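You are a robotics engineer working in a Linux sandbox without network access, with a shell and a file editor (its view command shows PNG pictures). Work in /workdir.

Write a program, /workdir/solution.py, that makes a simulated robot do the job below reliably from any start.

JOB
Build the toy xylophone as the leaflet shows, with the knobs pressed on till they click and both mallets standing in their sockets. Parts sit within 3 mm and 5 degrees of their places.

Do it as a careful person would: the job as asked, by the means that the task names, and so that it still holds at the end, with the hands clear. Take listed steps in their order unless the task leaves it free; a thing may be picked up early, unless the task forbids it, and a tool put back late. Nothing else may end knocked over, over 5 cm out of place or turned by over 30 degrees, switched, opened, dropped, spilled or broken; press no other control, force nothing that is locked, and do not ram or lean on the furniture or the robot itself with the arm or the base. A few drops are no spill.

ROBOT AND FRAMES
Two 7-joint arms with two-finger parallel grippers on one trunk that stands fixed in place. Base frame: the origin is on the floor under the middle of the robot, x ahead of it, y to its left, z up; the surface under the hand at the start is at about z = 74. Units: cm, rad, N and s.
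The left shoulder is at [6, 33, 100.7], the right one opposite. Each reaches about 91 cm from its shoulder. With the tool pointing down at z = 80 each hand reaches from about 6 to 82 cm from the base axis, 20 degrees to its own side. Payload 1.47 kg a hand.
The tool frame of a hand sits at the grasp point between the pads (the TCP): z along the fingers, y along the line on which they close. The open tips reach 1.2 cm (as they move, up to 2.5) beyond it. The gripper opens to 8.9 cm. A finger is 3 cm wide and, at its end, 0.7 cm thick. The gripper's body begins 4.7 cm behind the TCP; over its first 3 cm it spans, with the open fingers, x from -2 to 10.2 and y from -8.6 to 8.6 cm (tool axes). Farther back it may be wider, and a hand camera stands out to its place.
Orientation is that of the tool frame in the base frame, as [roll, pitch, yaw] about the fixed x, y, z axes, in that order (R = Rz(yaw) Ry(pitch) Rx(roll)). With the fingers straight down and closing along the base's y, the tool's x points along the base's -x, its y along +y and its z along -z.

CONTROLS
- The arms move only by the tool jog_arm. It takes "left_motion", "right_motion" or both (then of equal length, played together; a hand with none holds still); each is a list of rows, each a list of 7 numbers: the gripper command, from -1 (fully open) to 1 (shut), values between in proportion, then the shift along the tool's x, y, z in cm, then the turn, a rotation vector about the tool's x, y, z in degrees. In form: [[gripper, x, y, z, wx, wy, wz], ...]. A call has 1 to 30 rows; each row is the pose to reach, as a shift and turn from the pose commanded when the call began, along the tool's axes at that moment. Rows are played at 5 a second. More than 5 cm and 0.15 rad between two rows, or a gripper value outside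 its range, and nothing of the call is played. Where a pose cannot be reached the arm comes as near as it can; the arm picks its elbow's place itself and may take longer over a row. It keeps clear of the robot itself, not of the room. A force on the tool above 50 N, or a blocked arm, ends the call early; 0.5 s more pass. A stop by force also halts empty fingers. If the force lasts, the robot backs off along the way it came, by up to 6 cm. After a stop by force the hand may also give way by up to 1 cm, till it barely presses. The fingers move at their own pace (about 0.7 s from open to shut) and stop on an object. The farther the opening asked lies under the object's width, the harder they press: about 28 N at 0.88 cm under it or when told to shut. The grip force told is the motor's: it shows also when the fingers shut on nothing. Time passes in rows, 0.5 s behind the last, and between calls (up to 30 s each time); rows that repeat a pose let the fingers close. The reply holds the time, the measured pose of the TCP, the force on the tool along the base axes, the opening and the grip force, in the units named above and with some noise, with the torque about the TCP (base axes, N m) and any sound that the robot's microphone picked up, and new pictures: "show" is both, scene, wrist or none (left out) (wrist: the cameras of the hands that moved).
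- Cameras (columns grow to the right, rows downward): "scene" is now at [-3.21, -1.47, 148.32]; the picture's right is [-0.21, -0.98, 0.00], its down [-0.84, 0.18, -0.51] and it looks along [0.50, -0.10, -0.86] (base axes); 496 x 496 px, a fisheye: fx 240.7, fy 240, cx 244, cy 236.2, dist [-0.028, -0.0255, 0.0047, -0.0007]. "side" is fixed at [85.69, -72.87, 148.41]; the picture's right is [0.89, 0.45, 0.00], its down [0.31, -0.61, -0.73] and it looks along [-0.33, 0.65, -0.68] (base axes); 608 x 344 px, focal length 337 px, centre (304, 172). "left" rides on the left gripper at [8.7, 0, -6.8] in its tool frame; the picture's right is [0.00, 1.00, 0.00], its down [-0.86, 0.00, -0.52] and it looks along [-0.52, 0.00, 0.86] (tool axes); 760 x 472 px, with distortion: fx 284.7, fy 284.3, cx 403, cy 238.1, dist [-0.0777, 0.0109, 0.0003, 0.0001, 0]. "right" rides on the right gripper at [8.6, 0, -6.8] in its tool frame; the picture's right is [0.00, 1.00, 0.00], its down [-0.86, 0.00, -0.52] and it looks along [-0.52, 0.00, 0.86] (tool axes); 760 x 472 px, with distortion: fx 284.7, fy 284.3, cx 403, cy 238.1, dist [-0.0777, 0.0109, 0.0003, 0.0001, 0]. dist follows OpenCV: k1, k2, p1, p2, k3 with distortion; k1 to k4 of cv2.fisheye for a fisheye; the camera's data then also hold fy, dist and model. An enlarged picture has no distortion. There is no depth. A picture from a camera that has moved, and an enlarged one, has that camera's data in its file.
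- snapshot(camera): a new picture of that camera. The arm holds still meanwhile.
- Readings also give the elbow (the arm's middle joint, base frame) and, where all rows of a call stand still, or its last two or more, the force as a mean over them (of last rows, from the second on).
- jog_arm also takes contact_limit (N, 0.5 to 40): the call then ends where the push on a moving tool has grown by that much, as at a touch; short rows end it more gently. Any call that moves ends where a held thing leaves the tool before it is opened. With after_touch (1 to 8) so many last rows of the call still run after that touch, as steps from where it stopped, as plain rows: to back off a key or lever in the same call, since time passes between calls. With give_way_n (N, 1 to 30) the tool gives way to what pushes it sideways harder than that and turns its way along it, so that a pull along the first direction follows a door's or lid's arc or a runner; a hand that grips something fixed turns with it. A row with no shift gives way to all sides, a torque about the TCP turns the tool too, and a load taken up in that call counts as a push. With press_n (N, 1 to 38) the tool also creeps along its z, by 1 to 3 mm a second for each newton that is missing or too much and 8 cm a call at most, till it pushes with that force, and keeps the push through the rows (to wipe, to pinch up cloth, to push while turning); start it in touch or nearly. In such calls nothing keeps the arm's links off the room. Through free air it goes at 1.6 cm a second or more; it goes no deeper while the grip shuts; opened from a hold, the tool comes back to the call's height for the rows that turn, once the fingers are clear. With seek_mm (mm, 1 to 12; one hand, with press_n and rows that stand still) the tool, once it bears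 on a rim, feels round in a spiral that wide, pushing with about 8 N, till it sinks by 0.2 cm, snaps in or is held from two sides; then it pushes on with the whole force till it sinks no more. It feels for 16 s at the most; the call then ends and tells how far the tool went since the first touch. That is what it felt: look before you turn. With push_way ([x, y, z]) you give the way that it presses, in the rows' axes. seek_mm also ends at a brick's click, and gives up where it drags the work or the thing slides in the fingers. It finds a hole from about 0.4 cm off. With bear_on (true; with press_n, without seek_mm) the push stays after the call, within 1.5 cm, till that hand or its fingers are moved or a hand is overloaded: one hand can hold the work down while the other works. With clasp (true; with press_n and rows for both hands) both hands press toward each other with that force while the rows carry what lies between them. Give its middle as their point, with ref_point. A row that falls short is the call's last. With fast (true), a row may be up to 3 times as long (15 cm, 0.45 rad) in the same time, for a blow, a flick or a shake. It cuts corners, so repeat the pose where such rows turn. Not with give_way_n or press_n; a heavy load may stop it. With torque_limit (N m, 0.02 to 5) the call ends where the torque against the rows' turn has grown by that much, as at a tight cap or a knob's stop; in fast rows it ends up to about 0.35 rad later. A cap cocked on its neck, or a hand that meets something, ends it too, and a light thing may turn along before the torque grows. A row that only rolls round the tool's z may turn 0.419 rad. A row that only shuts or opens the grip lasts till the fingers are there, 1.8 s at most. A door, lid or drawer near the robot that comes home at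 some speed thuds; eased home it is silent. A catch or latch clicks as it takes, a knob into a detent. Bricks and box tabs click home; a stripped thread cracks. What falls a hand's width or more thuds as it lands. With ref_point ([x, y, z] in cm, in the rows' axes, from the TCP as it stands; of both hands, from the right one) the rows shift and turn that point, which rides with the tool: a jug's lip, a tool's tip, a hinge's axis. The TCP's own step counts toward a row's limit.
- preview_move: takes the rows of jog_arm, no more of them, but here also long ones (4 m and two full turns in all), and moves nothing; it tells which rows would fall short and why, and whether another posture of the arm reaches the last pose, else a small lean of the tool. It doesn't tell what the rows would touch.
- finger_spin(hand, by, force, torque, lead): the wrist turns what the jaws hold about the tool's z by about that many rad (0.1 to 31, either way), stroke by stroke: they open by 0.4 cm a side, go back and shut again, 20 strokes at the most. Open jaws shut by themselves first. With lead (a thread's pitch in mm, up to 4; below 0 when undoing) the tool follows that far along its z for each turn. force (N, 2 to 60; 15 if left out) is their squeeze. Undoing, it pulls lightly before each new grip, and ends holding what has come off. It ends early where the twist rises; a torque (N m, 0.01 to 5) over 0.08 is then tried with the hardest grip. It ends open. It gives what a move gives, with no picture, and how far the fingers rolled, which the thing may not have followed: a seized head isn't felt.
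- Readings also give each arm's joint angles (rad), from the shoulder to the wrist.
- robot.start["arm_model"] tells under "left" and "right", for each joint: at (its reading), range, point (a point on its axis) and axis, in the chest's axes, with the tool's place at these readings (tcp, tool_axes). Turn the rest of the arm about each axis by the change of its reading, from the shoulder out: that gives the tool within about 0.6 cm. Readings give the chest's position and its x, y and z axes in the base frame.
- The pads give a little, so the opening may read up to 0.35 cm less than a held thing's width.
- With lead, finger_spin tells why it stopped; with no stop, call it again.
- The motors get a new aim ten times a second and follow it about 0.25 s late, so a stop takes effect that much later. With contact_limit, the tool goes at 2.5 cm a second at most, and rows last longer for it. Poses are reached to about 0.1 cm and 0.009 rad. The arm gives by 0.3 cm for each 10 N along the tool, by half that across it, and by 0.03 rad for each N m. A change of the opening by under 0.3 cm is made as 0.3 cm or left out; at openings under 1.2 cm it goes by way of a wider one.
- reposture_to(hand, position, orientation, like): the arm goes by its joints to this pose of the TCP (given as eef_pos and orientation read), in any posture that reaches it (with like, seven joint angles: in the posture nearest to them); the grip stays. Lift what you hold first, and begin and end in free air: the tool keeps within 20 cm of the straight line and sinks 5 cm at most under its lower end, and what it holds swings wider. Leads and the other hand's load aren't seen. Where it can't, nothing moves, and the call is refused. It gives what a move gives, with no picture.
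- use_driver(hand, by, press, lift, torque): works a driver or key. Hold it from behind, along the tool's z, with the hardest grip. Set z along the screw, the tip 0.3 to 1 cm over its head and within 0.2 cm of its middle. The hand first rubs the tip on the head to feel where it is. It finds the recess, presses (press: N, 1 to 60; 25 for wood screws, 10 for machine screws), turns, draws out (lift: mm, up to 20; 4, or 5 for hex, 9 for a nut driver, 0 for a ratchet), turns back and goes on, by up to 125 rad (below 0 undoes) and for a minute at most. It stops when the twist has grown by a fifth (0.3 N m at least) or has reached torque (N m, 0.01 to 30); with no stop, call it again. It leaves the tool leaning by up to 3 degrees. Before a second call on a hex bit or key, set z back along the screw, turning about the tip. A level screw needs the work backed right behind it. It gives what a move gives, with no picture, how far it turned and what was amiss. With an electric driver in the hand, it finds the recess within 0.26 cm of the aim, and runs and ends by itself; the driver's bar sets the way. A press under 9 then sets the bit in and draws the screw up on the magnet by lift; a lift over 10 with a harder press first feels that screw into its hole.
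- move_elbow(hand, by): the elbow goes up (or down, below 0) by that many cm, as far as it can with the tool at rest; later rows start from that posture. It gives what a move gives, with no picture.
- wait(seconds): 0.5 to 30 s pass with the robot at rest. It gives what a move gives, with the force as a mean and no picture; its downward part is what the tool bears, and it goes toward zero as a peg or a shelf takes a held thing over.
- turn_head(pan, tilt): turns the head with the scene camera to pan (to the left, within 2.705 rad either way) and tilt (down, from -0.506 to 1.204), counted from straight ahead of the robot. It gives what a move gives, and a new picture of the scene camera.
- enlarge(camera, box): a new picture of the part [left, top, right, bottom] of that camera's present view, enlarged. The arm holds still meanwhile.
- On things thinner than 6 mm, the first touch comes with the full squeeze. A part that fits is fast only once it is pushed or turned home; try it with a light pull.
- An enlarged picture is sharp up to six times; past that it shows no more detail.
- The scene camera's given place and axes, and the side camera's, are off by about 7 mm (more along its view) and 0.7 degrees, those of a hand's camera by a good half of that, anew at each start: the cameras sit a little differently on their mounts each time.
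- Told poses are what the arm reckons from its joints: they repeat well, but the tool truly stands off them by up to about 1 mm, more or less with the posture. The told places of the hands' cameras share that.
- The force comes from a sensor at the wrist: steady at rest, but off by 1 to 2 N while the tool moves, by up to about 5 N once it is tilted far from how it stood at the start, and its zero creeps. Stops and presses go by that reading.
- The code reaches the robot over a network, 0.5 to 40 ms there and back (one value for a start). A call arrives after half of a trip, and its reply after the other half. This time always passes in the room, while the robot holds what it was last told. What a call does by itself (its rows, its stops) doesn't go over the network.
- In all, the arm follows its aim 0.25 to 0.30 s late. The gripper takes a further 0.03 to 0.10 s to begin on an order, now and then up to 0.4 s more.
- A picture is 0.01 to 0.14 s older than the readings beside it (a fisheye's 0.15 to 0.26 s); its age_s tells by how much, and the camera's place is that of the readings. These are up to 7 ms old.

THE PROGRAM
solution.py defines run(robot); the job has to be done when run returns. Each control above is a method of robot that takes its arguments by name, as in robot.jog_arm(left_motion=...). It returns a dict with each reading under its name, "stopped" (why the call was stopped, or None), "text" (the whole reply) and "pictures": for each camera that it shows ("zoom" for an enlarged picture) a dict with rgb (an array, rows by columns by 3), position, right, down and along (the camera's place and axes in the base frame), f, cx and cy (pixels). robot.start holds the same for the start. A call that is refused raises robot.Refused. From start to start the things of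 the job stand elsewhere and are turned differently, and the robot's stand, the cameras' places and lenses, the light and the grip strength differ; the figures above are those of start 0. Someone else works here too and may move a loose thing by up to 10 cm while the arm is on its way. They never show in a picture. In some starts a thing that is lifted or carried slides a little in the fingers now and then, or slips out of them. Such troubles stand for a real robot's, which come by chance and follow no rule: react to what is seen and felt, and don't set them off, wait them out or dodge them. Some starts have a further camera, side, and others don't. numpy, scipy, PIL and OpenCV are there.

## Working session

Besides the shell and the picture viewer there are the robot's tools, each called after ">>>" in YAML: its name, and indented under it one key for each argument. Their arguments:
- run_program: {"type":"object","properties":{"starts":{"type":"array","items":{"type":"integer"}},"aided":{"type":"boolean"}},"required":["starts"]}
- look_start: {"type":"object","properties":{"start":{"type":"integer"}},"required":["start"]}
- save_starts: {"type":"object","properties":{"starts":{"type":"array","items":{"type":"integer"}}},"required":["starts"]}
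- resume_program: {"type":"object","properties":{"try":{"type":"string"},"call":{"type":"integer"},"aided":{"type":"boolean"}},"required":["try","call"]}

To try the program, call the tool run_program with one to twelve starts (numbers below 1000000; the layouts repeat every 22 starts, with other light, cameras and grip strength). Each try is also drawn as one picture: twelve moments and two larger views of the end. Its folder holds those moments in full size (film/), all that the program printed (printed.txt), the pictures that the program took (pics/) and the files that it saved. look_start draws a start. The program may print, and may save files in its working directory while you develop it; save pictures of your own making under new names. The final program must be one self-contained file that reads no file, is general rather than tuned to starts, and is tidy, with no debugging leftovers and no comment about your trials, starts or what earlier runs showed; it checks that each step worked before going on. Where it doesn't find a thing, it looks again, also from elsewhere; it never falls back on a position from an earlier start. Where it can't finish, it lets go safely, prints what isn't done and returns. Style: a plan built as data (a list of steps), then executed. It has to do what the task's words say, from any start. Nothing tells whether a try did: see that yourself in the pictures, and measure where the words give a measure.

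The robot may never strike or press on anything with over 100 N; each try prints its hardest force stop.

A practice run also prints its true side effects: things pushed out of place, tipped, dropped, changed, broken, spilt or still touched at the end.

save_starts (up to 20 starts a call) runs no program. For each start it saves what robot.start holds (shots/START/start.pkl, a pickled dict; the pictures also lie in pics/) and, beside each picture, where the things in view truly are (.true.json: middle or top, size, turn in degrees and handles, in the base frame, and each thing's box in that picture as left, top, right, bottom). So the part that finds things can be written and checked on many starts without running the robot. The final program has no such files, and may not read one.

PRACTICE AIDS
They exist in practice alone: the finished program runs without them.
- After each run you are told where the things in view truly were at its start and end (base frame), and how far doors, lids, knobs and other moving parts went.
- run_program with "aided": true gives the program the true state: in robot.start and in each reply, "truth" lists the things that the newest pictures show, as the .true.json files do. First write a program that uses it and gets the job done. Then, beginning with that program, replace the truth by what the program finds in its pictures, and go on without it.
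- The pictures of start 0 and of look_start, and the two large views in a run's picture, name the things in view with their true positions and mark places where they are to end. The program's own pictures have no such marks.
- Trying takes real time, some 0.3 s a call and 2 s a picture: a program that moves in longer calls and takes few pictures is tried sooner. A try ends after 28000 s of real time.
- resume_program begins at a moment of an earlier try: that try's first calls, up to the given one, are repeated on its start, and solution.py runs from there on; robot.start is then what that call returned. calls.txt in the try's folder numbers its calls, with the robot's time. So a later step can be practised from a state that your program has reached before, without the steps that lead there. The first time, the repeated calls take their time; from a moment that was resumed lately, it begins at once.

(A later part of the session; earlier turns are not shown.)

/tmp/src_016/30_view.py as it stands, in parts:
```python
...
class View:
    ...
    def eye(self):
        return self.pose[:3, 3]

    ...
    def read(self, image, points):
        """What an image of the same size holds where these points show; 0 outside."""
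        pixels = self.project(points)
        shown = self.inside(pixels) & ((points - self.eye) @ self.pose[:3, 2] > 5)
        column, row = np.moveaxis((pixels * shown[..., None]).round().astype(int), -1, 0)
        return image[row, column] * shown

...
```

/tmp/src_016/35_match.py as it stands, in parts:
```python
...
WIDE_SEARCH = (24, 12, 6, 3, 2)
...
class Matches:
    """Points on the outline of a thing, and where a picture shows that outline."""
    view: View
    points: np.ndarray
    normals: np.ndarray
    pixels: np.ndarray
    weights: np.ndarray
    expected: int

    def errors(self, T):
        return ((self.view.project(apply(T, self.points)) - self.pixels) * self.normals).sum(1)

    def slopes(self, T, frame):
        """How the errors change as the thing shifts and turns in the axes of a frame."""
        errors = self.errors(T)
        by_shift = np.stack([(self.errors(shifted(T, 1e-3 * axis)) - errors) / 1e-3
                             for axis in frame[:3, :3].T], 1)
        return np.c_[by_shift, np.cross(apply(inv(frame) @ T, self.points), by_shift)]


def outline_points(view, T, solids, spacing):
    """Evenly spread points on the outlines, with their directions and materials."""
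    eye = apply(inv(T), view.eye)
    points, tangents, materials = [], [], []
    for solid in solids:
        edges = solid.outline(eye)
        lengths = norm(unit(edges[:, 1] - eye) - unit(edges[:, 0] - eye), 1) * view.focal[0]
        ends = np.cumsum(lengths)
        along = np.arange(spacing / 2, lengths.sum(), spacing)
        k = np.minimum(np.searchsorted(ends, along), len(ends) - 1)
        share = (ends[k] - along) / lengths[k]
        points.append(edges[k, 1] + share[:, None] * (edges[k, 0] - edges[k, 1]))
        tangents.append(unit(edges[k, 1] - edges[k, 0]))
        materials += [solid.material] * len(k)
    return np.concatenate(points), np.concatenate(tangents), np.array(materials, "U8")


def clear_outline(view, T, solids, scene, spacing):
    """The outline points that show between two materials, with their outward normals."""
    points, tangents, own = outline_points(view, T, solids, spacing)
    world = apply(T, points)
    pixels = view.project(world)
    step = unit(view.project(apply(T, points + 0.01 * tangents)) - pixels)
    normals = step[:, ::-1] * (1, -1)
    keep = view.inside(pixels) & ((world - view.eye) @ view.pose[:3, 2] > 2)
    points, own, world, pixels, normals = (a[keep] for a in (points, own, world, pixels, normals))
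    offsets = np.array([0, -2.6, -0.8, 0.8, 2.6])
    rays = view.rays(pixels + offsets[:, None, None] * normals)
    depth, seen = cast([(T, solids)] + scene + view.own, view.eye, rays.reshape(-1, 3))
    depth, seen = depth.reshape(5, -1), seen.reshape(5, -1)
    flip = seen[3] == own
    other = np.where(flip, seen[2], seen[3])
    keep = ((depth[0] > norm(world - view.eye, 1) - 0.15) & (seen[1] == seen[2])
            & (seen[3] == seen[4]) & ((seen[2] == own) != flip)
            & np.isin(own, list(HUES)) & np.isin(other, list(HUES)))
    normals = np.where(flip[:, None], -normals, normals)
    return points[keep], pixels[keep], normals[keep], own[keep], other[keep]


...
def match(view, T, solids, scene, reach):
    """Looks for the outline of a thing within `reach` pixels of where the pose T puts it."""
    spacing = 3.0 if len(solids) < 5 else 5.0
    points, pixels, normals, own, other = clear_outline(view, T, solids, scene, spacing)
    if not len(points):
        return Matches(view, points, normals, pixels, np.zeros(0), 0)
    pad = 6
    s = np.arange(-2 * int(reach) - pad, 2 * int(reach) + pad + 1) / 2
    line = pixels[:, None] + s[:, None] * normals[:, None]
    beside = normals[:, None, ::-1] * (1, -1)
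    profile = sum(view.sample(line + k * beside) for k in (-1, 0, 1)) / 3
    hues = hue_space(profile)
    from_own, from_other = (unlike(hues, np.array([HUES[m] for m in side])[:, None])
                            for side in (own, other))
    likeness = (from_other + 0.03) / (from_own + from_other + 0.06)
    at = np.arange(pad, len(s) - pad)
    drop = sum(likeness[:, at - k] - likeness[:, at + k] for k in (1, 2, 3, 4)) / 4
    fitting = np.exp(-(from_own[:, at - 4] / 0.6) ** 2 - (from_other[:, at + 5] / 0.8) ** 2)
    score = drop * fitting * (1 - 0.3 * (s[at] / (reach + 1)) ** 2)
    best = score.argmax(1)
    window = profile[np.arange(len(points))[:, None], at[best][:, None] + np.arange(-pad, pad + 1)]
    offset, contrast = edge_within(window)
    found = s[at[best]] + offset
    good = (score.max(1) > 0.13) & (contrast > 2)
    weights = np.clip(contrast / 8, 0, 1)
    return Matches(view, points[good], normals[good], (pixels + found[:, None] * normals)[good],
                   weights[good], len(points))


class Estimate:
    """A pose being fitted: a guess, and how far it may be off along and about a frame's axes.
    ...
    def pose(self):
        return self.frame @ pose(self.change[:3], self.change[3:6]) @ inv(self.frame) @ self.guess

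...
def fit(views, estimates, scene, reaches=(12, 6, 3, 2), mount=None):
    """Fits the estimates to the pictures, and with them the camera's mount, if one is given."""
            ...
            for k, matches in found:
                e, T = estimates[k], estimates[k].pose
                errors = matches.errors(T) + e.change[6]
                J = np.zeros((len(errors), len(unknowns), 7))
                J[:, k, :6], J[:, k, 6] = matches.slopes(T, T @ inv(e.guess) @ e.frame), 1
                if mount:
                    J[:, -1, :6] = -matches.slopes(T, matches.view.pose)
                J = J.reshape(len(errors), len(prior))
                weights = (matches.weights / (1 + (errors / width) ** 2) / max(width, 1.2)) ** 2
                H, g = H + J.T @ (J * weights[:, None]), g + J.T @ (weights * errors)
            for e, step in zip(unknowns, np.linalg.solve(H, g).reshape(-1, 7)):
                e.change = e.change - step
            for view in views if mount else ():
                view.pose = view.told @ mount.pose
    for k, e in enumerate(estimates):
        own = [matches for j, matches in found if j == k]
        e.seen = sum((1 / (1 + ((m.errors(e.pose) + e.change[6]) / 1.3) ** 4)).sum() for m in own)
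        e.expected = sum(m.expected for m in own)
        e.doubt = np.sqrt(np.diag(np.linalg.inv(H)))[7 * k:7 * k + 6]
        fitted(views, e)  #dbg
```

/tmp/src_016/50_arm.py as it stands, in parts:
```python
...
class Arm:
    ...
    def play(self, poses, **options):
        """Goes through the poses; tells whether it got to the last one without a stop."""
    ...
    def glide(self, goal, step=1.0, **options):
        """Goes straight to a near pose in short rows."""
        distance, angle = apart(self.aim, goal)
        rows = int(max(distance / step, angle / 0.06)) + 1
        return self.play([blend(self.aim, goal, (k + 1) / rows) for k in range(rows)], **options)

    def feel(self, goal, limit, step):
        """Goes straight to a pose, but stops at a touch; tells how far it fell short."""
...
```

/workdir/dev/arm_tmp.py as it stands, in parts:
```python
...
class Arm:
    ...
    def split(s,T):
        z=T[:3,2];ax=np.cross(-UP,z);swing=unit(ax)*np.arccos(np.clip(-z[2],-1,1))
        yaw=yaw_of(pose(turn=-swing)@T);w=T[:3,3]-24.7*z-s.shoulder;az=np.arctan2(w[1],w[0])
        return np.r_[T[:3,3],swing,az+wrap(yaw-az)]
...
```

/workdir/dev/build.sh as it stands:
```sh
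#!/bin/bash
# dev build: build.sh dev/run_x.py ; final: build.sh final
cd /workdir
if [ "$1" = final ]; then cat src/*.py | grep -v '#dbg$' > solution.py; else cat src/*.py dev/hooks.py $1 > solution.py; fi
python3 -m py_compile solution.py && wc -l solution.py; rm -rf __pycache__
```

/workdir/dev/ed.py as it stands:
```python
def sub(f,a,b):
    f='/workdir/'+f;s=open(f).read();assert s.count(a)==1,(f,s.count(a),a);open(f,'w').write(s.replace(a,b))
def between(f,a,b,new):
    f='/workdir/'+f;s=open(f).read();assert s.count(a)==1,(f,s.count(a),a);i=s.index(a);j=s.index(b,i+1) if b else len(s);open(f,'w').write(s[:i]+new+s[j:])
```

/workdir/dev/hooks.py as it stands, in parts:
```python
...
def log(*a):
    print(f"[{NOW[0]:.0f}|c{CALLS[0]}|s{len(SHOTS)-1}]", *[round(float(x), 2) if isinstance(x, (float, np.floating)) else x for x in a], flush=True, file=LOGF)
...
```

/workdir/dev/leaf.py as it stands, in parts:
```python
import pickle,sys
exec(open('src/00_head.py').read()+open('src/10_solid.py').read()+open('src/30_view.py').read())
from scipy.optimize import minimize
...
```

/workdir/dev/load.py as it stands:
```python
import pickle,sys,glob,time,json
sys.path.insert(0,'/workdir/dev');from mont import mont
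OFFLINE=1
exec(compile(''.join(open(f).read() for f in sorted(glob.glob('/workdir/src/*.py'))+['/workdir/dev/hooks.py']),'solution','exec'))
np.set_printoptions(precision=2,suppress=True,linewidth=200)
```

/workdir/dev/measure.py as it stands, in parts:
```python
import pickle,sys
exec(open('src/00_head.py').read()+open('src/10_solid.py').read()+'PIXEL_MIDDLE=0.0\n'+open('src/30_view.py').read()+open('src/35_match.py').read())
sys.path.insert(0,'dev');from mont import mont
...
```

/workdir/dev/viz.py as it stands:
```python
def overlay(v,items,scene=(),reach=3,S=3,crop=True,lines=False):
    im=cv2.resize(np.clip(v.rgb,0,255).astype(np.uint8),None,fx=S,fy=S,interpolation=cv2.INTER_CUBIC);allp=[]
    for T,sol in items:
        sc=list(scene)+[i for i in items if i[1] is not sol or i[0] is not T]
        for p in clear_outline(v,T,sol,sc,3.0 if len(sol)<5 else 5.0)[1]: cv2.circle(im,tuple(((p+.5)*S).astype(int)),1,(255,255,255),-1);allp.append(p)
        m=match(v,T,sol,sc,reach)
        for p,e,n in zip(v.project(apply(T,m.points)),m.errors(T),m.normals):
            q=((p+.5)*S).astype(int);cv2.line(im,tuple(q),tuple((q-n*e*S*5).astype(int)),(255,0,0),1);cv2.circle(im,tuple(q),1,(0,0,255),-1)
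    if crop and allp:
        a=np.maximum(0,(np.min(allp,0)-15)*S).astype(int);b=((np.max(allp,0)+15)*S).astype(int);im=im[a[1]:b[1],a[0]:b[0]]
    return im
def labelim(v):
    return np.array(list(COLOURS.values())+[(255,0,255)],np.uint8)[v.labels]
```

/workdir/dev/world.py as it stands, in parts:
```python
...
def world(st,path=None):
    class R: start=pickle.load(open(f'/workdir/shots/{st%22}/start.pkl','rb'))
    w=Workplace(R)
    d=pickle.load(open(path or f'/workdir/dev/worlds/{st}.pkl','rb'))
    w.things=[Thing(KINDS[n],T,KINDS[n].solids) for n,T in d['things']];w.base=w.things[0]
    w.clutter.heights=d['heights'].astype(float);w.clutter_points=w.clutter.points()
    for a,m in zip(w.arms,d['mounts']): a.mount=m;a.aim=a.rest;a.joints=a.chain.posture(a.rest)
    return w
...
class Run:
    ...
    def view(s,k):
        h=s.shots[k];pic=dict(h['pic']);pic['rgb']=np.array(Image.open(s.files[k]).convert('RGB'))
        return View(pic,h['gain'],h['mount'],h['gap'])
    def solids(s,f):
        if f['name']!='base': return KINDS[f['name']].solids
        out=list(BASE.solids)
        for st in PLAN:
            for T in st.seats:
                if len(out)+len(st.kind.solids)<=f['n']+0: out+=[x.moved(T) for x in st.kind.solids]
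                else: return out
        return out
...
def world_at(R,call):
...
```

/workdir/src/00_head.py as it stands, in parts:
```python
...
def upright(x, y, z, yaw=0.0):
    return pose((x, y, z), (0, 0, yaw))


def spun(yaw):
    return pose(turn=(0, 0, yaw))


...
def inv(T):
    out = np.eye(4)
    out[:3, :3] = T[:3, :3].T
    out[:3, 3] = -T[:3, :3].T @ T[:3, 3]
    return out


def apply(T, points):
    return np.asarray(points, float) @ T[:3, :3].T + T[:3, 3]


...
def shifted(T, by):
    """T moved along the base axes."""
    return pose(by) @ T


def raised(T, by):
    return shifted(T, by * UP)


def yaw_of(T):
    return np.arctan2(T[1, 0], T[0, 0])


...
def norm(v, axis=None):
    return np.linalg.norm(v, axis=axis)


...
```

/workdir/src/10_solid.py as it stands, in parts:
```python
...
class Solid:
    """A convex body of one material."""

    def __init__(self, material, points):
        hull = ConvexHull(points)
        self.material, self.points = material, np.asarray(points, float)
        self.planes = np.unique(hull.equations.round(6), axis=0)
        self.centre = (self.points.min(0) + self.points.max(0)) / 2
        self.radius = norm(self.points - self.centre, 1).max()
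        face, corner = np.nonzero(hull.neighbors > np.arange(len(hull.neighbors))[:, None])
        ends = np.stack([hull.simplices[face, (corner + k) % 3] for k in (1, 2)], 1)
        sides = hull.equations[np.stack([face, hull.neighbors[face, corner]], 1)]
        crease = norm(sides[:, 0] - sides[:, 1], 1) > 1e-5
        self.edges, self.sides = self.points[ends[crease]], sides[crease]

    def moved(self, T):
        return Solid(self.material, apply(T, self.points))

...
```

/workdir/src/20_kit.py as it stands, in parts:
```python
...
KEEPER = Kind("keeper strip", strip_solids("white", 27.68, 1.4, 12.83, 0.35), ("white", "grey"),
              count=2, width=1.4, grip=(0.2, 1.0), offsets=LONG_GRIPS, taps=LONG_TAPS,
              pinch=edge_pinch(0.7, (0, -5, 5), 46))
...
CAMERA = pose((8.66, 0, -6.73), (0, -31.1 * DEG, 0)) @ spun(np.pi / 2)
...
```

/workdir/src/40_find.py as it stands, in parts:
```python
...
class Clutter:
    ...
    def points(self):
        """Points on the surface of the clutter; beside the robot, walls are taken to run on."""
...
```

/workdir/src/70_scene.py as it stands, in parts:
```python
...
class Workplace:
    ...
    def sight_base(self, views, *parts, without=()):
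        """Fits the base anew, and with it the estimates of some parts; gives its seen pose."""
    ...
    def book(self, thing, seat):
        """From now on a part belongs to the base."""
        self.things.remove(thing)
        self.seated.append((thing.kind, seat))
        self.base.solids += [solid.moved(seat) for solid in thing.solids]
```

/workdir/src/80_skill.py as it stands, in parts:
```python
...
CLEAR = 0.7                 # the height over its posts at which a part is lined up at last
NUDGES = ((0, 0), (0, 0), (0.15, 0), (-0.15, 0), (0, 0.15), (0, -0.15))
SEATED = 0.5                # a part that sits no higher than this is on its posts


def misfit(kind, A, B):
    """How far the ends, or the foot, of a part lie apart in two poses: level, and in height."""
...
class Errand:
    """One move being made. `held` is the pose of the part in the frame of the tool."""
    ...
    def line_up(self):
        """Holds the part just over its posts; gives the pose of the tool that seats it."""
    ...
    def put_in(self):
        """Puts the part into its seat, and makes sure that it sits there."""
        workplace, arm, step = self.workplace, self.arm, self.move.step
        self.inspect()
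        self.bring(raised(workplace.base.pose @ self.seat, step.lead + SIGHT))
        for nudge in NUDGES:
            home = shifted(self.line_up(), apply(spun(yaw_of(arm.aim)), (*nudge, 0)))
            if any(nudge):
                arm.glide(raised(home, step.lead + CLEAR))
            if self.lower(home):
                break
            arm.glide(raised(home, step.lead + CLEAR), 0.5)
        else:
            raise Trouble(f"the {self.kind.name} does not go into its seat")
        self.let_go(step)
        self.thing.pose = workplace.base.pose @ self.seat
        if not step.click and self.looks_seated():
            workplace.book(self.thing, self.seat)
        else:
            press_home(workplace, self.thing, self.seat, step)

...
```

```bash
cd /workdir && cat > /tmp/e.py <<'E'
exec(open('/workdir/dev/ed.py').read())
sub('src/10_solid.py','''    """A convex body of one material."""

    def __init__(self, material, points):
        hull = ConvexHull(points)
        self.material, self.points = material, np.asarray(points, float)
''','''    """A convex body of one material. Its outline counts in a fit as much as it is trusted."""

    def __init__(self, material, points, trust=1.0):
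        hull = ConvexHull(points)
        self.material, self.points, self.trust = material, np.asarray(points, float), trust
''')
sub('src/10_solid.py','''    def moved(self, T):
        return Solid(self.material, apply(T, self.points))''','''    def moved(self, T, trust=1.0):
        return Solid(self.material, apply(T, self.points), trust)''')
sub('src/35_match.py','''with their directions and materials."""''','''with their directions, materials and trust."""''')
sub('src/35_match.py','points, tangents, materials = [], [], []','points, tangents, owners = [], [], []')
sub('src/35_match.py','''        materials += [solid.material] * len(k)
    return np.concatenate(points), np.concatenate(tangents), np.array(materials, "U8")
''','''        owners += [solid] * len(k)
    return (np.concatenate(points), np.concatenate(tangents),
            np.array([solid.material for solid in owners], "U8"),
            np.array([solid.trust for solid in owners]))
''')
sub('src/35_match.py','points, tangents, own = outline_points','points, tangents, own, trust = outline_points')
sub('src/35_match.py','''    points, own, world, pixels, normals = (a[keep] for a in (points, own, world, pixels, normals))
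''','''    points, own, trust, world, pixels, normals = (
        values[keep] for values in (points, own, trust, world, pixels, normals))
''')
sub('src/35_match.py','return points[keep], pixels[keep], normals[keep], own[keep], other[keep]','return [values[keep] for values in (points, pixels, normals, own, other, trust)]')
sub('src/35_match.py','points, pixels, normals, own, other = clear_outline','points, pixels, normals, own, other, trust = clear_outline')
sub('src/35_match.py','weights = np.clip(contrast / 8, 0, 1)','weights = trust * np.clip(contrast / 8, 0, 1)')
sub('src/70_scene.py','''        """From now on a part belongs to the base."""''','''        """From now on a part belongs to the base, though it sits there with some play."""''')
sub('src/70_scene.py','solid.moved(seat) for solid','solid.moved(seat, trust=0.35) for solid')
sub('src/80_skill.py','''NUDGES = ((0, 0), (0, 0), (0.15, 0), (-0.15, 0), (0, 0.15), (0, -0.15))
SEATED = 0.5                # a part that sits no higher than this is on its posts
''','''SEATED = 0.5                # a part that sits no higher than this is on its posts
# After a miss: so far ahead, and so far swung about the end that the camera sees.
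NUDGES = ((0, 0), (0, 0), (0, 0.007), (0, -0.007), (0.15, 0), (-0.15, 0), (0, 0.014), (0, -0.014))
''')
sub('src/80_skill.py','''        for nudge in NUDGES:
            home = shifted(self.line_up(), apply(spun(yaw_of(arm.aim)), (*nudge, 0)))
            if any(nudge):
''','''        for ahead, swing in NUDGES:
            home = self.line_up()
            pivot = upright(*home[:3, 3], yaw_of(home)) @ pose((CAMERA[0, 3], 0, 0))
            home = pivot @ upright(ahead, 0, 0, swing) @ inv(pivot) @ home
            if ahead or swing:
''')
E
python3 /tmp/e.py; cat > dev/run_drop2.py <<'E'
DONE = set()
_lower = Errand.lower
def lower(self, home):
    if self.kind is KEEPER and not DONE and RNG.random() < 0.6:
        DONE.add(1)
        pivot = upright(*home[:3, 3], yaw_of(home)) @ pose((8.3, 0, 0))
        bad = pivot @ spun(0.016) @ inv(pivot) @ home
        self.arm.glide(raised(bad, 2.7))
        log("MISSEAT", self.arm.feel(raised(bad, 0.2), 8, 0.2))
        return True
    return _lower(self, home)
Errand.lower = lower
E
cat dev/run_drop.py >> dev/run_drop2.py; dev/build.sh dev/run_drop2.py
cat > /tmp/a.py <<'E'
exec(open('/workdir/dev/world.py').read())
R=Run('018_start47');w=world_at(R,238);w.base.solids=w.base.solids[:7]+[s.moved(np.eye(4),.35) for s in w.base.solids[7:]]
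print(w.sight_base([R.view(70)])[:3,3])
E
python3 /tmp/a.py
```

```text
2088 solution.py
[0|c0|s-1]   base 0.55 [-0.05  0.14 -0.04]
[57.77 10.3  73.96]
```

```bash
cd /workdir && cat > /tmp/a.py <<'E'
exec(open('/workdir/dev/world.py').read())
rows=[]
for p in sorted(glob.glob('/workdir/runs/018_*')):
    R=Run(p.split('/')[-1])
    c=sorted((h['fits'][-1]['share'],k) for k,h in enumerate(R.shots) if h['fits'] and h['fits'][-1]['name']=='base' and len(h['fits'])==2 and h['fits'][-1]['n']>7)
    out=[]
    for sh,k in c[:3]+c[len(c)//2:][:1]:
        f=R.shots[k]['fits'];v=R.view(k)
        e=[Estimate(x['guess'],x['spread'][:6],R.solids(x),x['frame']) for x in f]
        for s in e[1].solids[7:]: s.trust=.35
        fit([v],e,[],WIDE_SEARCH);out.append(f"{f[0]['name'][:3]} {sh:.2f}>{e[1].share:.2f} d{norm(e[1].pose[:2,3]-f[1]['pose'][:2,3]):.2f}")
    print(p[-2:],*out,sep=' | ')
E
timeout 570 python3 /tmp/a.py
```

```text
36 | kno 0.68>0.69 d0.02 | kno 0.70>0.69 d0.02 | kee 0.70>0.57 d0.04 | mal 0.82>0.82 d0.01
39 | kno 0.73>0.64 d0.06 | kee 0.76>0.77 d0.00 | pin 0.76>0.70 d0.02 | tea 0.83>0.78 d0.03
41 | kee 0.59>0.57 d0.04 | kno 0.66>0.57 d0.01 | kno 0.67>0.58 d0.03 | blu 0.84>0.81 d0.01
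43 | kee 0.68>0.60 d0.07 | kee 0.71>0.54 d0.08 | kee 0.74>0.49 d0.07 | mal 0.82>0.82 d0.01
44 | kno 0.68>0.62 d0.05 | kno 0.69>0.57 d0.05 | pin 0.75>0.74 d0.01 | yel 0.84>0.79 d0.04
45 | kee 0.67>0.67 d0.04 | kee 0.70>0.69 d0.04 | kee 0.70>0.71 d0.04 | kno 0.82>0.78 d0.05
46 | kno 0.74>0.72 d0.01 | kno 0.75>0.73 d0.01 | rai 0.78>0.78 d0.01 | kno 0.86>0.86 d0.01
47 | kee 0.70>0.63 d0.05 | kee 0.71>0.68 d0.04 | kee 0.72>0.67 d0.04 | pin 0.82>0.80 d0.02
51 | kno 0.62>0.57 d0.03 | kno 0.65>0.59 d0.04 | kno 0.66>0.62 d0.06 | mal 0.81>0.80 d0.01
55 | kno 0.66>0.65 d0.01 | kno 0.68>0.66 d0.01 | kno 0.71>0.64 d0.02 | blu 0.84>0.80 d0.03
57 | kno 0.68>0.66 d0.01 | kno 0.69>0.67 d0.02 | kno 0.69>0.64 d0.05 | mal 0.82>0.77 d0.07
60 | kno 0.66>0.65 d0.02 | kno 0.68>0.67 d0.01 | kno 0.69>0.67 d0.02 | tea 0.84>0.78 d0.04
```

```bash
cd /workdir && cat > /tmp/e.py <<'E'
exec(open('/workdir/dev/ed.py').read())
sub('src/35_match.py','''    weights: np.ndarray
    expected: int
''','''    clarity: np.ndarray
    trust: np.ndarray
    expected: int
''')
sub('src/35_match.py','return Matches(view, points, normals, pixels, np.zeros(0), 0)','return Matches(view, points, normals, pixels, trust, trust, 0)')
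sub('src/35_match.py','''    weights = trust * np.clip(contrast / 8, 0, 1)
''','')
sub('src/35_match.py','weights[good], len(points))','np.clip(contrast[good] / 8, 0, 1), trust[good], len(points))')
sub('src/35_match.py','''                weights = (matches.weights / (1 + (errors / width) ** 2) / max(width, 1.2)) ** 2
''','''                weights = (matches.clarity * matches.trust / (1 + (errors / width) ** 2)
                           / max(width, 1.2)) ** 2
''')
sub('src/35_match.py','''        e.seen = sum((1 / (1 + ((m.errors(e.pose) + e.change[6]) / 1.3) ** 4)).sum() for m in own)
''','''        errors = np.concatenate([(m.errors(e.pose) + e.change[6]) * np.sqrt(m.trust) for m in own])
        e.seen = (1 / (1 + (errors / 1.3) ** 4)).sum()
''')
E
python3 /tmp/e.py; grep -n "\.weights" src/*.py dev/*.py | head; timeout 570 python3 /tmp/a.py | cut -c1-100; dev/build.sh dev/run_drop2.py
```

```text
dev/measure.py:86:    w0=np.concatenate([o[2].weights*(.6 if views[o[0]].zoom else 1) for o in obs]);dx=np.zeros(len(x))
dev/tbias.py:15:        rows.setdefault(f['name'],[]).append(((np.median(err[a])+np.median(err[b]))/2,np.median(m.weights),e.share))
36 | kno 0.68>0.74 d0.02 | kno 0.70>0.76 d0.02 | kee 0.70>0.69 d0.04 | mal 0.82>0.88 d0.01
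39 | kno 0.73>0.77 d0.06 | kee 0.76>0.87 d0.00 | pin 0.76>0.78 d0.02 | tea 0.83>0.84 d0.03
41 | kee 0.59>0.72 d0.04 | kno 0.66>0.70 d0.01 | kno 0.67>0.70 d0.03 | blu 0.84>0.89 d0.01
43 | kee 0.68>0.78 d0.07 | kee 0.71>0.63 d0.08 | kee 0.74>0.61 d0.07 | mal 0.82>0.87 d0.01
44 | kno 0.68>0.72 d0.05 | kno 0.69>0.70 d0.05 | pin 0.75>0.79 d0.01 | yel 0.84>0.85 d0.04
45 | kee 0.67>0.82 d0.04 | kee 0.70>0.82 d0.04 | kee 0.70>0.85 d0.04 | kno 0.82>0.84 d0.05
46 | kno 0.74>0.74 d0.01 | kno 0.75>0.77 d0.01 | rai 0.78>0.79 d0.01 | kno 0.86>0.88 d0.01
47 | kee 0.70>0.71 d0.05 | kee 0.71>0.74 d0.04 | kee 0.72>0.73 d0.04 | pin 0.82>0.87 d0.02
51 | kno 0.62>0.65 d0.03 | kno 0.65>0.68 d0.04 | kno 0.66>0.70 d0.06 | mal 0.81>0.87 d0.01
55 | kno 0.66>0.72 d0.01 | kno 0.68>0.73 d0.01 | kno 0.71>0.76 d0.02 | blu 0.84>0.88 d0.03
57 | kno 0.68>0.73 d0.01 | kno 0.69>0.74 d0.02 | kno 0.69>0.73 d0.05 | mal 0.82>0.87 d0.07
60 | kno 0.66>0.72 d0.02 | kno 0.68>0.72 d0.01 | kno 0.69>0.72 d0.02 | tea 0.84>0.85 d0.04
2090 solution.py
```

>>> run_program:
  starts: [61,63,66,69,72,75,77,79]

```text
start 61: the program ran to its end; ended at 1864 s after 748 calls; force stops 0; side effects: pressed on side window with the arm or base; picture: runs/019_start61/film.png
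truly, at the start (base frame, cm): xylophone base middle [50.3, -3.0, 77.2], turned -83.0 degrees; brown rail middle [70.2, 14.1, 75.5], turned -87.0 degrees; brown rail middle [68.4, -20.9, 75.5], turned -91.0 degrees; red bar middle [56.5, 23.7, 74.5], turned -91.0 degrees; orange bar middle [50.9, -35.8, 74.5], turned -105.0 degrees; yellow bar middle [47.0, 33.5, 74.5], turned 15.0 degrees; green bar middle [45.2, 18.5, 74.5], turned -83.0 degrees; teal bar middle [47.5, -45.8, 74.5], turned -68.0 degrees; blue bar middle [51.9, -25.5, 74.5], turned 88.0 degrees; purple bar middle [60.1, 33.0, 74.5], turned -138.0 degrees; pink bar middle [79.6, -38.9, 74.5], turned -26.0 degrees; white keeper strip middle [74.5, 14.0, 74.5], turned -91.0 degrees; white keeper strip middle [73.1, -16.4, 74.5], turned -85.0 degrees; mallet middle [64.3, -42.9, 82.0], turned 104.0 degrees; mallet middle [69.8, -41.6, 82.0], turned 104.0 degrees; black knob middle [72.9, 39.0, 74.8], turned -176.0 degrees
truly, at the end (base frame, cm): xylophone base middle [50.2, -2.8, 77.2], turned -83.0 degrees; brown rail middle [46.6, -1.6, 77.1], turned -79.0 degrees; brown rail middle [53.5, -0.7, 77.1], turned -87.0 degrees; red bar middle [48.9, 8.5, 77.4], turned -83.0 degrees; orange bar middle [49.2, 5.8, 77.4], turned -83.0 degrees; yellow bar middle [49.6, 3.0, 77.4], turned 97.0 degrees; green bar middle [49.9, 0.2, 77.4], turned -83.0 degrees; teal bar middle [50.2, -2.5, 77.4], turned -83.0 degrees; blue bar middle [50.5, -5.3, 77.4], turned 97.0 degrees; purple bar middle [50.9, -8.1, 77.4], turned -83.0 degrees; pink bar middle [51.2, -10.8, 77.4], turned -83.0 degrees; white keeper strip middle [39.5, 29.7, 74.5], turned 120.0 degrees; white keeper strip middle [53.4, -0.7, 79.0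], turned 93.0 degrees; mallet middle [64.3, -42.9, 82.0], turned 104.0 degrees; mallet middle [69.8, -41.6, 82.0], turned 104.0 degrees; black knob middle [66.6, 52.9, 74.8], turned -166.0 degrees
Setback: dropped on purpose.
Setback: the keeper strip does not sit right.
Setback: dropped on purpose.
Setback: the left arm was stopped: None.
Setback: the left arm was stopped: stopped in row 1 (left hand): the arm was blocked (forearm on something outside); the commanded pose is now the measured one.
Setback: the left arm was stopped: stopped in row 1 (left hand): the arm was blocked (forearm on something outside); the commanded pose is now the measured one.
Setback: the left arm was stopped: stopped in row 1 (left hand): the arm was blocked (forearm on something outside); the commanded pose is now the measured one.
Setback: the left arm was stopped: stopped in row 1 (left hand): the arm was blocked (forearm on something outside); the commanded pose is now the measured one.
Setback: the left arm was stopped: stopped in row 1 (left hand): the arm was blocked (forearm on something outside); the commanded pose is now the measured one.
Setback: the left arm was stopped: stopped in row 1 (left hand): the arm was blocked (forearm on something outside); the commanded pose is now the measured one.
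Setback: the left arm was stopped: stopped in row 1 (left hand): the arm was blocked (forearm on something outside); the commanded pose is now the measured one.
Setback: the left arm was stopped: stopped in row 1 (left hand): the arm was blocked (forearm on something outside); the commanded pose is now the measured one.
Setback: the left arm was stopped: stopped in row 1 (left hand): the arm was blocked (forearm on something outside); the commanded pose is now the measured one.
Setback: the left arm was stopped: stopped in row 1 (left hand): the arm was blocked (forearm on something outside); the commanded pose is now the measured one.
Stopped: no keeper strip could be fitted. Not fitted: keeper strip, knob, mallet

start 63: the program ran to its end; ended at 1341 s after 649 calls; force stops 0; side effects: none; picture: runs/019_start63/film.png
truly, at the start (base frame, cm): xylophone base middle [44.3, -4.3, 77.2], turned 60.0 degrees; brown rail middle [68.7, 11.2, 75.5], turned -88.0 degrees; brown rail middle [66.6, -20.1, 75.5], turned -90.0 degrees; red bar middle [55.9, 44.6, 74.5], turned 124.0 degrees; orange bar middle [42.7, -31.1, 74.5], turned -162.0 degrees; yellow bar middle [58.9, 29.0, 74.5], turned 172.0 degrees; green bar middle [59.4, 17.6, 74.5], turned -90.0 degrees; teal bar middle [58.0, -41.2, 74.5], turned -139.0 degrees; blue bar middle [78.1, -51.0, 74.5], turned -56.0 degrees; purple bar middle [43.4, 24.7, 74.5], turned 76.0 degrees; pink bar middle [60.1, -28.9, 74.5], turned -38.0 degrees; white keeper strip middle [75.0, 12.6, 74.5], turned 84.0 degrees; white keeper strip middle [72.2, -18.6, 74.5], turned -101.0 degrees; mallet middle [71.2, -39.3, 82.0], turned 92.0 degrees; mallet middle [76.8, -39.0, 82.0], turned 92.0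 degrees; black knob middle [67.7, 38.4, 74.8], turned -143.0 degrees
truly, at the end (base frame, cm): xylophone base middle [44.3, -4.4, 77.2], turned 60.0 degrees; brown rail middle [40.5, -4.2, 77.1], turned -124.0 degrees; brown rail middle [46.5, -7.6, 77.1], turned -116.0 degrees; red bar middle [38.6, -14.4, 77.4], turned 61.0 degrees; orange bar middle [40.0, -12.0, 77.4], turned -120.0 degrees; yellow bar middle [41.5, -9.5, 77.4], turned 60.0 degrees; green bar middle [42.8, -7.1, 77.4], turned -120.0 degrees; teal bar middle [44.2, -4.6, 77.4], turned -120.0 degrees; blue bar middle [45.6, -2.3, 77.4], turned -120.0 degrees; purple bar middle [47.0, 0.2, 77.4], turned 60.0 degrees; pink bar middle [48.4, 2.6, 77.4], turned -121.0 degrees; white keeper strip middle [40.5, -4.2, 79.0], turned -124.0 degrees; white keeper strip middle [46.5, -7.6, 79.0], turned -116.0 degrees; mallet middle [53.3, 7.5, 83.1], turned 142.0 degrees; mallet middle [49.7, 9.4, 83.1], turned 79.0 degrees; black knob middle [52.1, 3.9, 80.4], turned 72.0 degrees
Setback: dropped on purpose.
Setback: the keeper strip does not sit right.
Setback: dropped on purpose.
Setback: dropped on purpose.
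The xylophone is built.

start 66: the program ran to its end; ended at 1908 s after 888 calls; force stops 0; side effects: none; picture: runs/019_start66/film.png
truly, at the start (base frame, cm): xylophone base middle [45.3, -2.7, 77.2], turned -156.0 degrees; brown rail middle [69.1, 14.4, 75.5], turned -94.0 degrees; brown rail middle [70.7, -19.7, 75.5], turned -91.0 degrees; red bar middle [40.5, 18.9, 74.5], turned -86.0 degrees; orange bar middle [56.5, -35.4, 74.5], turned -89.0 degrees; yellow bar middle [87.5, 26.6, 74.5], turned -29.0 degrees; green bar middle [54.7, 41.5, 74.5], turned 65.0 degrees; teal bar middle [52.0, -45.2, 74.5], turned -59.0 degrees; blue bar middle [60.0, -24.8, 74.5], turned -84.0 degrees; purple bar middle [59.4, 30.1, 74.5], turned 141.0 degrees; pink bar middle [49.4, -30.7, 74.5], turned -86.0 degrees; white keeper strip middle [74.4, 13.1, 74.5], turned -89.0 degrees; white keeper strip middle [75.8, -19.0, 74.5], turned -93.0 degrees; mallet middle [67.4, -39.3, 82.0], turned 97.0 degrees; mallet middle [72.9, -38.7, 82.0], turned 97.0 degrees; black knob middle [59.9, 18.0, 74.8], turned 140.0 degrees
truly, at the end (base frame, cm): xylophone base middle [45.3, -2.7, 77.2], turned -156.0 degrees; brown rail middle [45.5, 1.1, 77.1], turned 29.0 degrees; brown rail middle [48.3, -5.2, 77.1], turned -159.0 degrees; red bar middle [55.8, 2.0, 77.4], turned -156.0 degrees; orange bar middle [53.3, 0.9, 77.4], turned 24.0 degrees; yellow bar middle [50.7, -0.3, 77.4], turned -155.0 degrees; green bar middle [48.2, -1.5, 77.4], turned 25.0 degrees; teal bar middle [45.6, -2.5, 77.4], turned 24.0 degrees; blue bar middle [43.1, -3.8, 77.4], turned 24.0 degrees; purple bar middle [40.6, -5.0, 77.4], turned 24.0 degrees; pink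 bar middle [38.0, -6.1, 77.4], turned 25.0 degrees; white keeper strip middle [45.5, 1.2, 79.0], turned -152.0 degrees; white keeper strip middle [48.3, -5.2, 79.0], turned 20.0 degrees; mallet middle [67.4, -39.3, 82.0], turned 97.0 degrees; mallet middle [72.9, -38.7, 82.0], turned 97.0 degrees; black knob middle [56.7, 7.3, 80.4], turned 0.0 degrees
Setback: dropped on purpose.
Setback: the keeper strip does not sit right.
Setback: dropped on purpose.
Setback: no knob was found within reach.
Setback: no knob was found within reach.
Setback: dropped on purpose.
Setback: no knob was found within reach.
Setback: no knob was found within reach.
Setback: no knob was found within reach.
Setback: no knob was found within reach.
Setback: no knob was found within reach.
Setback: no knob was found within reach.
Setback: no knob was found within reach.
Setback: the left arm was stopped: None.
Setback: no knob was found within reach.
Setback: no knob was found within reach.
Setback: no knob was found within reach.
Stopped: no knob could be fitted. Not fitted: knob, mallet

start 69: the program ran to its end; ended at 2024 s after 934 calls; force stops 0; side effects: none; picture: runs/019_start69/film.png
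truly, at the start (base frame, cm): xylophone base middle [57.7, 10.3, 77.2], turned -83.0 degrees; brown rail middle [69.7, 23.0, 75.5], turned -89.0 degrees; brown rail middle [70.7, -7.6, 75.5], turned -91.0 degrees; red bar middle [52.8, 33.6, 74.5], turned -90.0 degrees; orange bar middle [45.7, -28.3, 74.5], turned -76.0 degrees; yellow bar middle [73.6, 56.4, 74.5], turned -91.0 degrees; green bar middle [83.7, 37.4, 74.5], turned -141.0 degrees; teal bar middle [36.7, -34.9, 74.5], turned 89.0 degrees; blue bar middle [40.4, -9.1, 74.5], turned -58.0 degrees; purple bar middle [52.6, 41.3, 74.5], turned 81.0 degrees; pink bar middle [74.7, -39.3, 74.5], turned -138.0 degrees; white keeper strip middle [73.4, 24.0, 74.5], turned -92.0 degrees; white keeper strip middle [74.9, -5.4, 74.5], turned -85.0 degrees; mallet middle [67.7, -27.5, 82.0], turned 78.0 degrees; mallet middle [73.1, -28.7, 82.0], turned 78.0 degrees; black knob middle [67.5, 40.3, 74.8], turned 31.0 degrees
truly, at the end (base frame, cm): xylophone base middle [55.3, 1.6, 77.2], turned -79.0 degrees; brown rail middle [51.5, 2.6, 77.1], turned -75.0 degrees; brown rail middle [58.3, 4.0, 77.1], turned 97.0 degrees; red bar middle [53.1, 12.9, 77.4], turned -78.0 degrees; orange bar middle [53.5, 10.2, 77.4], turned -79.0 degrees; yellow bar middle [54.1, 7.4, 77.4], turned -78.0 degrees; green bar middle [54.7, 4.6, 77.4], turned -79.0 degrees; teal bar middle [55.2, 1.9, 77.4], turned 102.0 degrees; blue bar middle [55.7, -0.8, 77.4], turned -79.0 degrees; purple bar middle [56.2, -3.6, 77.4], turned 101.0 degrees; pink bar middle [56.8, -6.3, 77.4], turned -78.0 degrees; white keeper strip middle [51.6, 2.7, 79.0], turned -75.0 degrees; white keeper strip middle [58.3, 3.9, 79.0], turned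 -82.0 degrees; mallet middle [59.9, -12.2, 83.1], turned 18.0 degrees; mallet middle [56.4, -13.1, 83.1], turned 145.0 degrees; black knob middle [48.2, 15.0, 80.4], turned 116.0 degrees
Setback: the base is not where it was.
Setback: the keeper strip does not sit right.
Setback: dropped on purpose.
Setback: dropped on purpose.
Setback: dropped on purpose.
The xylophone is built.

start 72: the program ran to its end; ended at 1749 s after 779 calls; force stops 0; side effects: none; picture: runs/019_start72/film.png
truly, at the start (base frame, cm): xylophone base middle [53.6, -7.9, 77.2], turned -87.0 degrees; brown rail middle [69.4, 7.0, 75.5], turned -91.0 degrees; brown rail middle [77.3, -9.3, 75.5], turned -89.0 degrees; red bar middle [52.1, 18.6, 74.5], turned -97.0 degrees; orange bar middle [64.8, -53.4, 74.5], turned -88.0 degrees; yellow bar middle [47.7, 30.1, 74.5], turned -86.0 degrees; green bar middle [46.4, 12.9, 74.5], turned -97.0 degrees; teal bar middle [39.6, -38.7, 74.5], turned -97.0 degrees; blue bar middle [54.8, -31.0, 74.5], turned -65.0 degrees; purple bar middle [60.8, 42.5, 74.5], turned -83.0 degrees; pink bar middle [76.3, -46.1, 74.5], turned 105.0 degrees; white keeper strip middle [74.0, 8.5, 74.5], turned -90.0 degrees; white keeper strip middle [64.6, -10.7, 74.5], turned 90.0 degrees; mallet middle [67.0, -34.2, 82.0], turned 114.0 degrees; mallet middle [72.1, -31.9, 82.0], turned 114.0 degrees; black knob middle [69.2, 30.6, 74.8], turned -102.0 degrees
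truly, at the end (base frame, cm): xylophone base middle [54.8, -8.0, 77.2], turned -92.0 degrees; brown rail middle [58.4, -6.4, 77.1], turned -96.0 degrees; brown rail middle [51.4, -6.2, 77.1], turned -88.0 degrees; red bar middle [55.3, 3.5, 77.4], turned -93.0 degrees; orange bar middle [55.1, 0.7, 77.4], turned -91.0 degrees; yellow bar middle [55.1, -2.1, 77.4], turned -93.0 degrees; green bar middle [55.0, -4.9, 77.4], turned -92.0 degrees; teal bar middle [54.9, -7.6, 77.4], turned -93.0 degrees; blue bar middle [54.8, -10.5, 77.4], turned -92.0 degrees; purple bar middle [54.7, -13.3, 77.4], turned -93.0 degrees; pink bar middle [54.6, -16.1, 77.4], turned 87.0 degrees; white keeper strip middle [58.3, -6.4, 79.0], turned -96.0 degrees; white keeper strip middle [51.4, -6.1, 79.0], turned 92.0 degrees; mallet middle [56.5, -22.9, 83.1], turned 53.0 degrees; mallet middle [52.2, -22.4, 83.1], turned 56.0 degrees; black knob middle [51.8, -19.0, 80.4], turned -89.0 degrees
Setback: dropped on purpose.
Setback: the keeper strip does not sit right.
Setback: dropped on purpose.
Setback: no keeper strip was found within reach.
Setback: no keeper strip was found within reach.
Setback: dropped on purpose.
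The xylophone is built.

start 75: the program ran to its end; ended at 2003 s after 898 calls; force stops 0; side effects: none; picture: runs/019_start75/film.png
truly, at the start (base frame, cm): xylophone base middle [48.3, -3.1, 77.2], turned -74.0 degrees; brown rail middle [68.1, 14.5, 75.5], turned -88.0 degrees; brown rail middle [67.2, -22.6, 75.5], turned -90.0 degrees; red bar middle [56.1, 23.2, 74.5], turned -85.0 degrees; orange bar middle [52.9, -32.4, 74.5], turned -52.0 degrees; yellow bar middle [45.7, 35.3, 74.5], turned -34.0 degrees; green bar middle [55.4, 17.9, 74.5], turned -92.0 degrees; teal bar middle [62.3, -47.8, 74.5], turned 91.0 degrees; blue bar middle [56.5, -24.0, 74.5], turned -90.0 degrees; purple bar middle [58.0, 49.6, 74.5], turned -34.0 degrees; pink bar middle [63.1, -1.3, 74.5], turned -10.0 degrees; white keeper strip middle [72.8, 12.8, 74.5], turned -95.0 degrees; white keeper strip middle [90.0, -32.4, 74.5], turned -78.0 degrees; mallet middle [68.4, -40.8, 82.0], turned 89.0 degrees; mallet middle [74.0, -40.9, 82.0], turned 89.0 degrees; black knob middle [82.0, 29.3, 74.8], turned 136.0 degrees
truly, at the end (base frame, cm): xylophone base middle [48.3, -3.2, 77.2], turned -74.0 degrees; brown rail middle [44.5, -2.5, 77.1], turned -70.0 degrees; brown rail middle [51.2, -0.6, 77.1], turned -78.0 degrees; red bar middle [45.2, 8.0, 77.4], turned -74.0 degrees; orange bar middle [45.9, 5.2, 77.4], turned -74.0 degrees; yellow bar middle [46.7, 2.5, 77.4], turned -75.0 degrees; green bar middle [47.5, -0.2, 77.4], turned -74.0 degrees; teal bar middle [48.2, -2.8, 77.4], turned 106.0 degrees; blue bar middle [49.0, -5.5, 77.4], turned -74.0 degrees; purple bar middle [49.7, -8.3, 77.4], turned -74.0 degrees; pink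 bar middle [50.5, -10.9, 77.4], turned 106.0 degrees; white keeper strip middle [51.2, -0.5, 79.0], turned 102.0 degrees; white keeper strip middle [44.5, -2.4, 79.0], turned 110.0 degrees; mallet middle [54.4, -16.8, 83.1], turned 84.0 degrees; mallet middle [50.5, -17.7, 83.1], turned 126.0 degrees; black knob middle [53.8, -13.1, 80.4], turned -46.0 degrees
Setback: dropped on purpose.
Setback: the left arm was stopped: stopped in row 1 (left hand): the arm was blocked (forearm on something outside); the commanded pose is now the measured one.
Setback: the left arm was stopped: stopped in row 1 (left hand): the arm was blocked (forearm on something outside); the commanded pose is now the measured one.
Setback: dropped on purpose.
Setback: the keeper strip does not sit right.
Setback: the fingers did not get hold of the keeper strip.
Setback: the right arm was stopped: stopped in row 16 (right hand): the held thing left the tool; the commanded pose is now the measured one.
Setback: dropped on purpose.
The xylophone is built.

start 77: the program ran to its end; ended at 2070 s after 970 calls; force stops 0; side effects: none; picture: runs/019_start77/film.png
truly, at the start (base frame, cm): xylophone base middle [51.2, 7.3, 77.2], turned -96.0 degrees; brown rail middle [69.0, 23.5, 75.5], turned -90.0 degrees; brown rail middle [70.8, -8.6, 75.5], turned -95.0 degrees; red bar middle [51.1, 34.1, 74.5], turned -85.0 degrees; orange bar middle [50.7, -25.6, 74.5], turned -97.0 degrees; yellow bar middle [46.1, 49.7, 74.5], turned 154.0 degrees; green bar middle [48.8, 27.5, 74.5], turned -88.0 degrees; teal bar middle [50.2, -31.6, 74.5], turned 100.0 degrees; blue bar middle [61.6, -18.8, 74.5], turned 90.0 degrees; purple bar middle [68.3, 46.7, 74.5], turned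 6.0 degrees; pink bar middle [65.5, -26.9, 74.5], turned 108.0 degrees; white keeper strip middle [74.9, 21.0, 74.5], turned -88.0 degrees; white keeper strip middle [75.9, -11.2, 74.5], turned 88.0 degrees; mallet middle [74.3, -30.2, 82.0], turned 88.0 degrees; mallet middle [79.9, -30.3, 82.0], turned 88.0 degrees; black knob middle [64.3, 19.2, 74.8], turned 40.0 degrees
truly, at the end (base frame, cm): xylophone base middle [51.2, 7.3, 77.2], turned -96.0 degrees; brown rail middle [47.9, 9.3, 77.1], turned -92.0 degrees; brown rail middle [54.8, 8.6, 77.1], turned -100.0 degrees; red bar middle [52.4, 18.7, 77.4], turned -95.0 degrees; orange bar middle [52.0, 15.9, 77.4], turned -96.0 degrees; yellow bar middle [51.7, 13.1, 77.4], turned 84.0 degrees; green bar middle [51.4, 10.4, 77.4], turned -96.0 degrees; teal bar middle [51.3, 7.6, 77.4], turned 84.0 degrees; blue bar middle [50.9, 4.8, 77.4], turned 84.0 degrees; purple bar middle [50.7, 2.0, 77.4], turned -96.0 degrees; pink bar middle [50.3, -0.7, 77.4], turned 84.0 degrees; white keeper strip middle [54.8, 8.7, 79.0], turned 80.0 degrees; white keeper strip middle [47.9, 9.4, 79.0], turned -92.0 degrees; mallet middle [74.3, -30.2, 82.0], turned 88.0 degrees; mallet middle [79.9, -30.3, 82.0], turned 88.0 degrees; black knob middle [60.5, 20.4, 74.8], turned 40.0 degrees
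Setback: dropped on purpose.
Setback: dropped on purpose.
Setback: the fingers did not get hold of the blue bar.
Setback: dropped on purpose.
Setback: the knob is not in the fingers as it should be.
Setback: no knob was found within reach.
Setback: no knob was found within reach.
Setback: no knob was found within reach.
Setback: no knob was found within reach.
Setback: no knob was found within reach.
Setback: no knob was found within reach.
Setback: no knob was found within reach.
Setback: no knob was found within reach.
Setback: no knob was found within reach.
Setback: no knob was found within reach.
Setback: no knob was found within reach.
Setback: no knob was found within reach.
Setback: no knob was found within reach.
Setback: no knob was found within reach.
Setback: no knob was found within reach.
Stopped: no knob could be fitted. Not fitted: knob, mallet

start 79: the program ran to its end; ended at 1760 s after 873 calls; force stops 0; side effects: none; picture: runs/019_start79/film.png
truly, at the start (base frame, cm): xylophone base middle [57.1, 8.3, 77.2], turned -91.0 degrees; brown rail middle [68.3, 24.6, 75.5], turned -96.0 degrees; brown rail middle [68.9, -8.0, 75.5], turned -98.0 degrees; red bar middle [53.9, 34.2, 74.5], turned -95.0 degrees; orange bar middle [44.9, -22.4, 74.5], turned -18.0 degrees; yellow bar middle [59.5, 52.6, 74.5], turned 146.0 degrees; green bar middle [53.9, 29.2, 74.5], turned -89.0 degrees; teal bar middle [65.7, -30.9, 74.5], turned 58.0 degrees; blue bar middle [57.1, -14.0, 74.5], turned -81.0 degrees; purple bar middle [58.8, 40.6, 74.5], turned -73.0 degrees; pink bar middle [58.5, -22.8, 74.5], turned -88.0 degrees; white keeper strip middle [75.0, 24.1, 74.5], turned -96.0 degrees; white keeper strip middle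 [74.6, -10.8, 74.5], turned -91.0 degrees; mallet middle [82.3, -25.5, 82.0], turned 66.0 degrees; mallet middle [87.4, -27.8, 82.0], turned 66.0 degrees; black knob middle [69.2, 42.2, 74.8], turned -4.0 degrees
truly, at the end (base frame, cm): xylophone base middle [57.0, 7.6, 77.2], turned -80.0 degrees; brown rail middle [53.4, 8.7, 77.1], turned -77.0 degrees; brown rail middle [60.2, 9.8, 77.1], turned -84.0 degrees; red bar middle [55.2, 19.0, 77.4], turned -80.0 degrees; orange bar middle [55.7, 16.2, 77.4], turned 98.0 degrees; yellow bar middle [56.1, 13.4, 77.4], turned 98.0 degrees; green bar middle [56.6, 10.7, 77.4], turned -82.0 degrees; teal bar middle [57.1, 8.0, 77.4], turned 99.0 degrees; blue bar middle [57.5, 5.2, 77.4], turned -82.0 degrees; purple bar middle [58.0, 2.4, 77.4], turned -81.0 degrees; pink bar middle [58.4, -0.4, 77.4], turned -81.0 degrees; white keeper strip middle [53.3, 8.8, 79.0], turned 103.0 degrees; white keeper strip middle [60.1, 9.9, 79.0], turned -84.0 degrees; mallet middle [61.3, -6.4, 83.1], turned 25.0 degrees; mallet middle [57.3, -7.3, 83.1], turned 72.0 degrees; black knob middle [56.3, -3.8, 80.4], turned 180.0 degrees
Setback: the rail does not go into its seat.
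Setback: the rail does not go into its seat.
Setback: the keeper strip does not sit right.
Setback: the left arm was stopped: stopped in row 2 (left hand): the held thing left the tool; the commanded pose is now the measured one.
Setback: dropped on purpose.
The xylophone is built.
```

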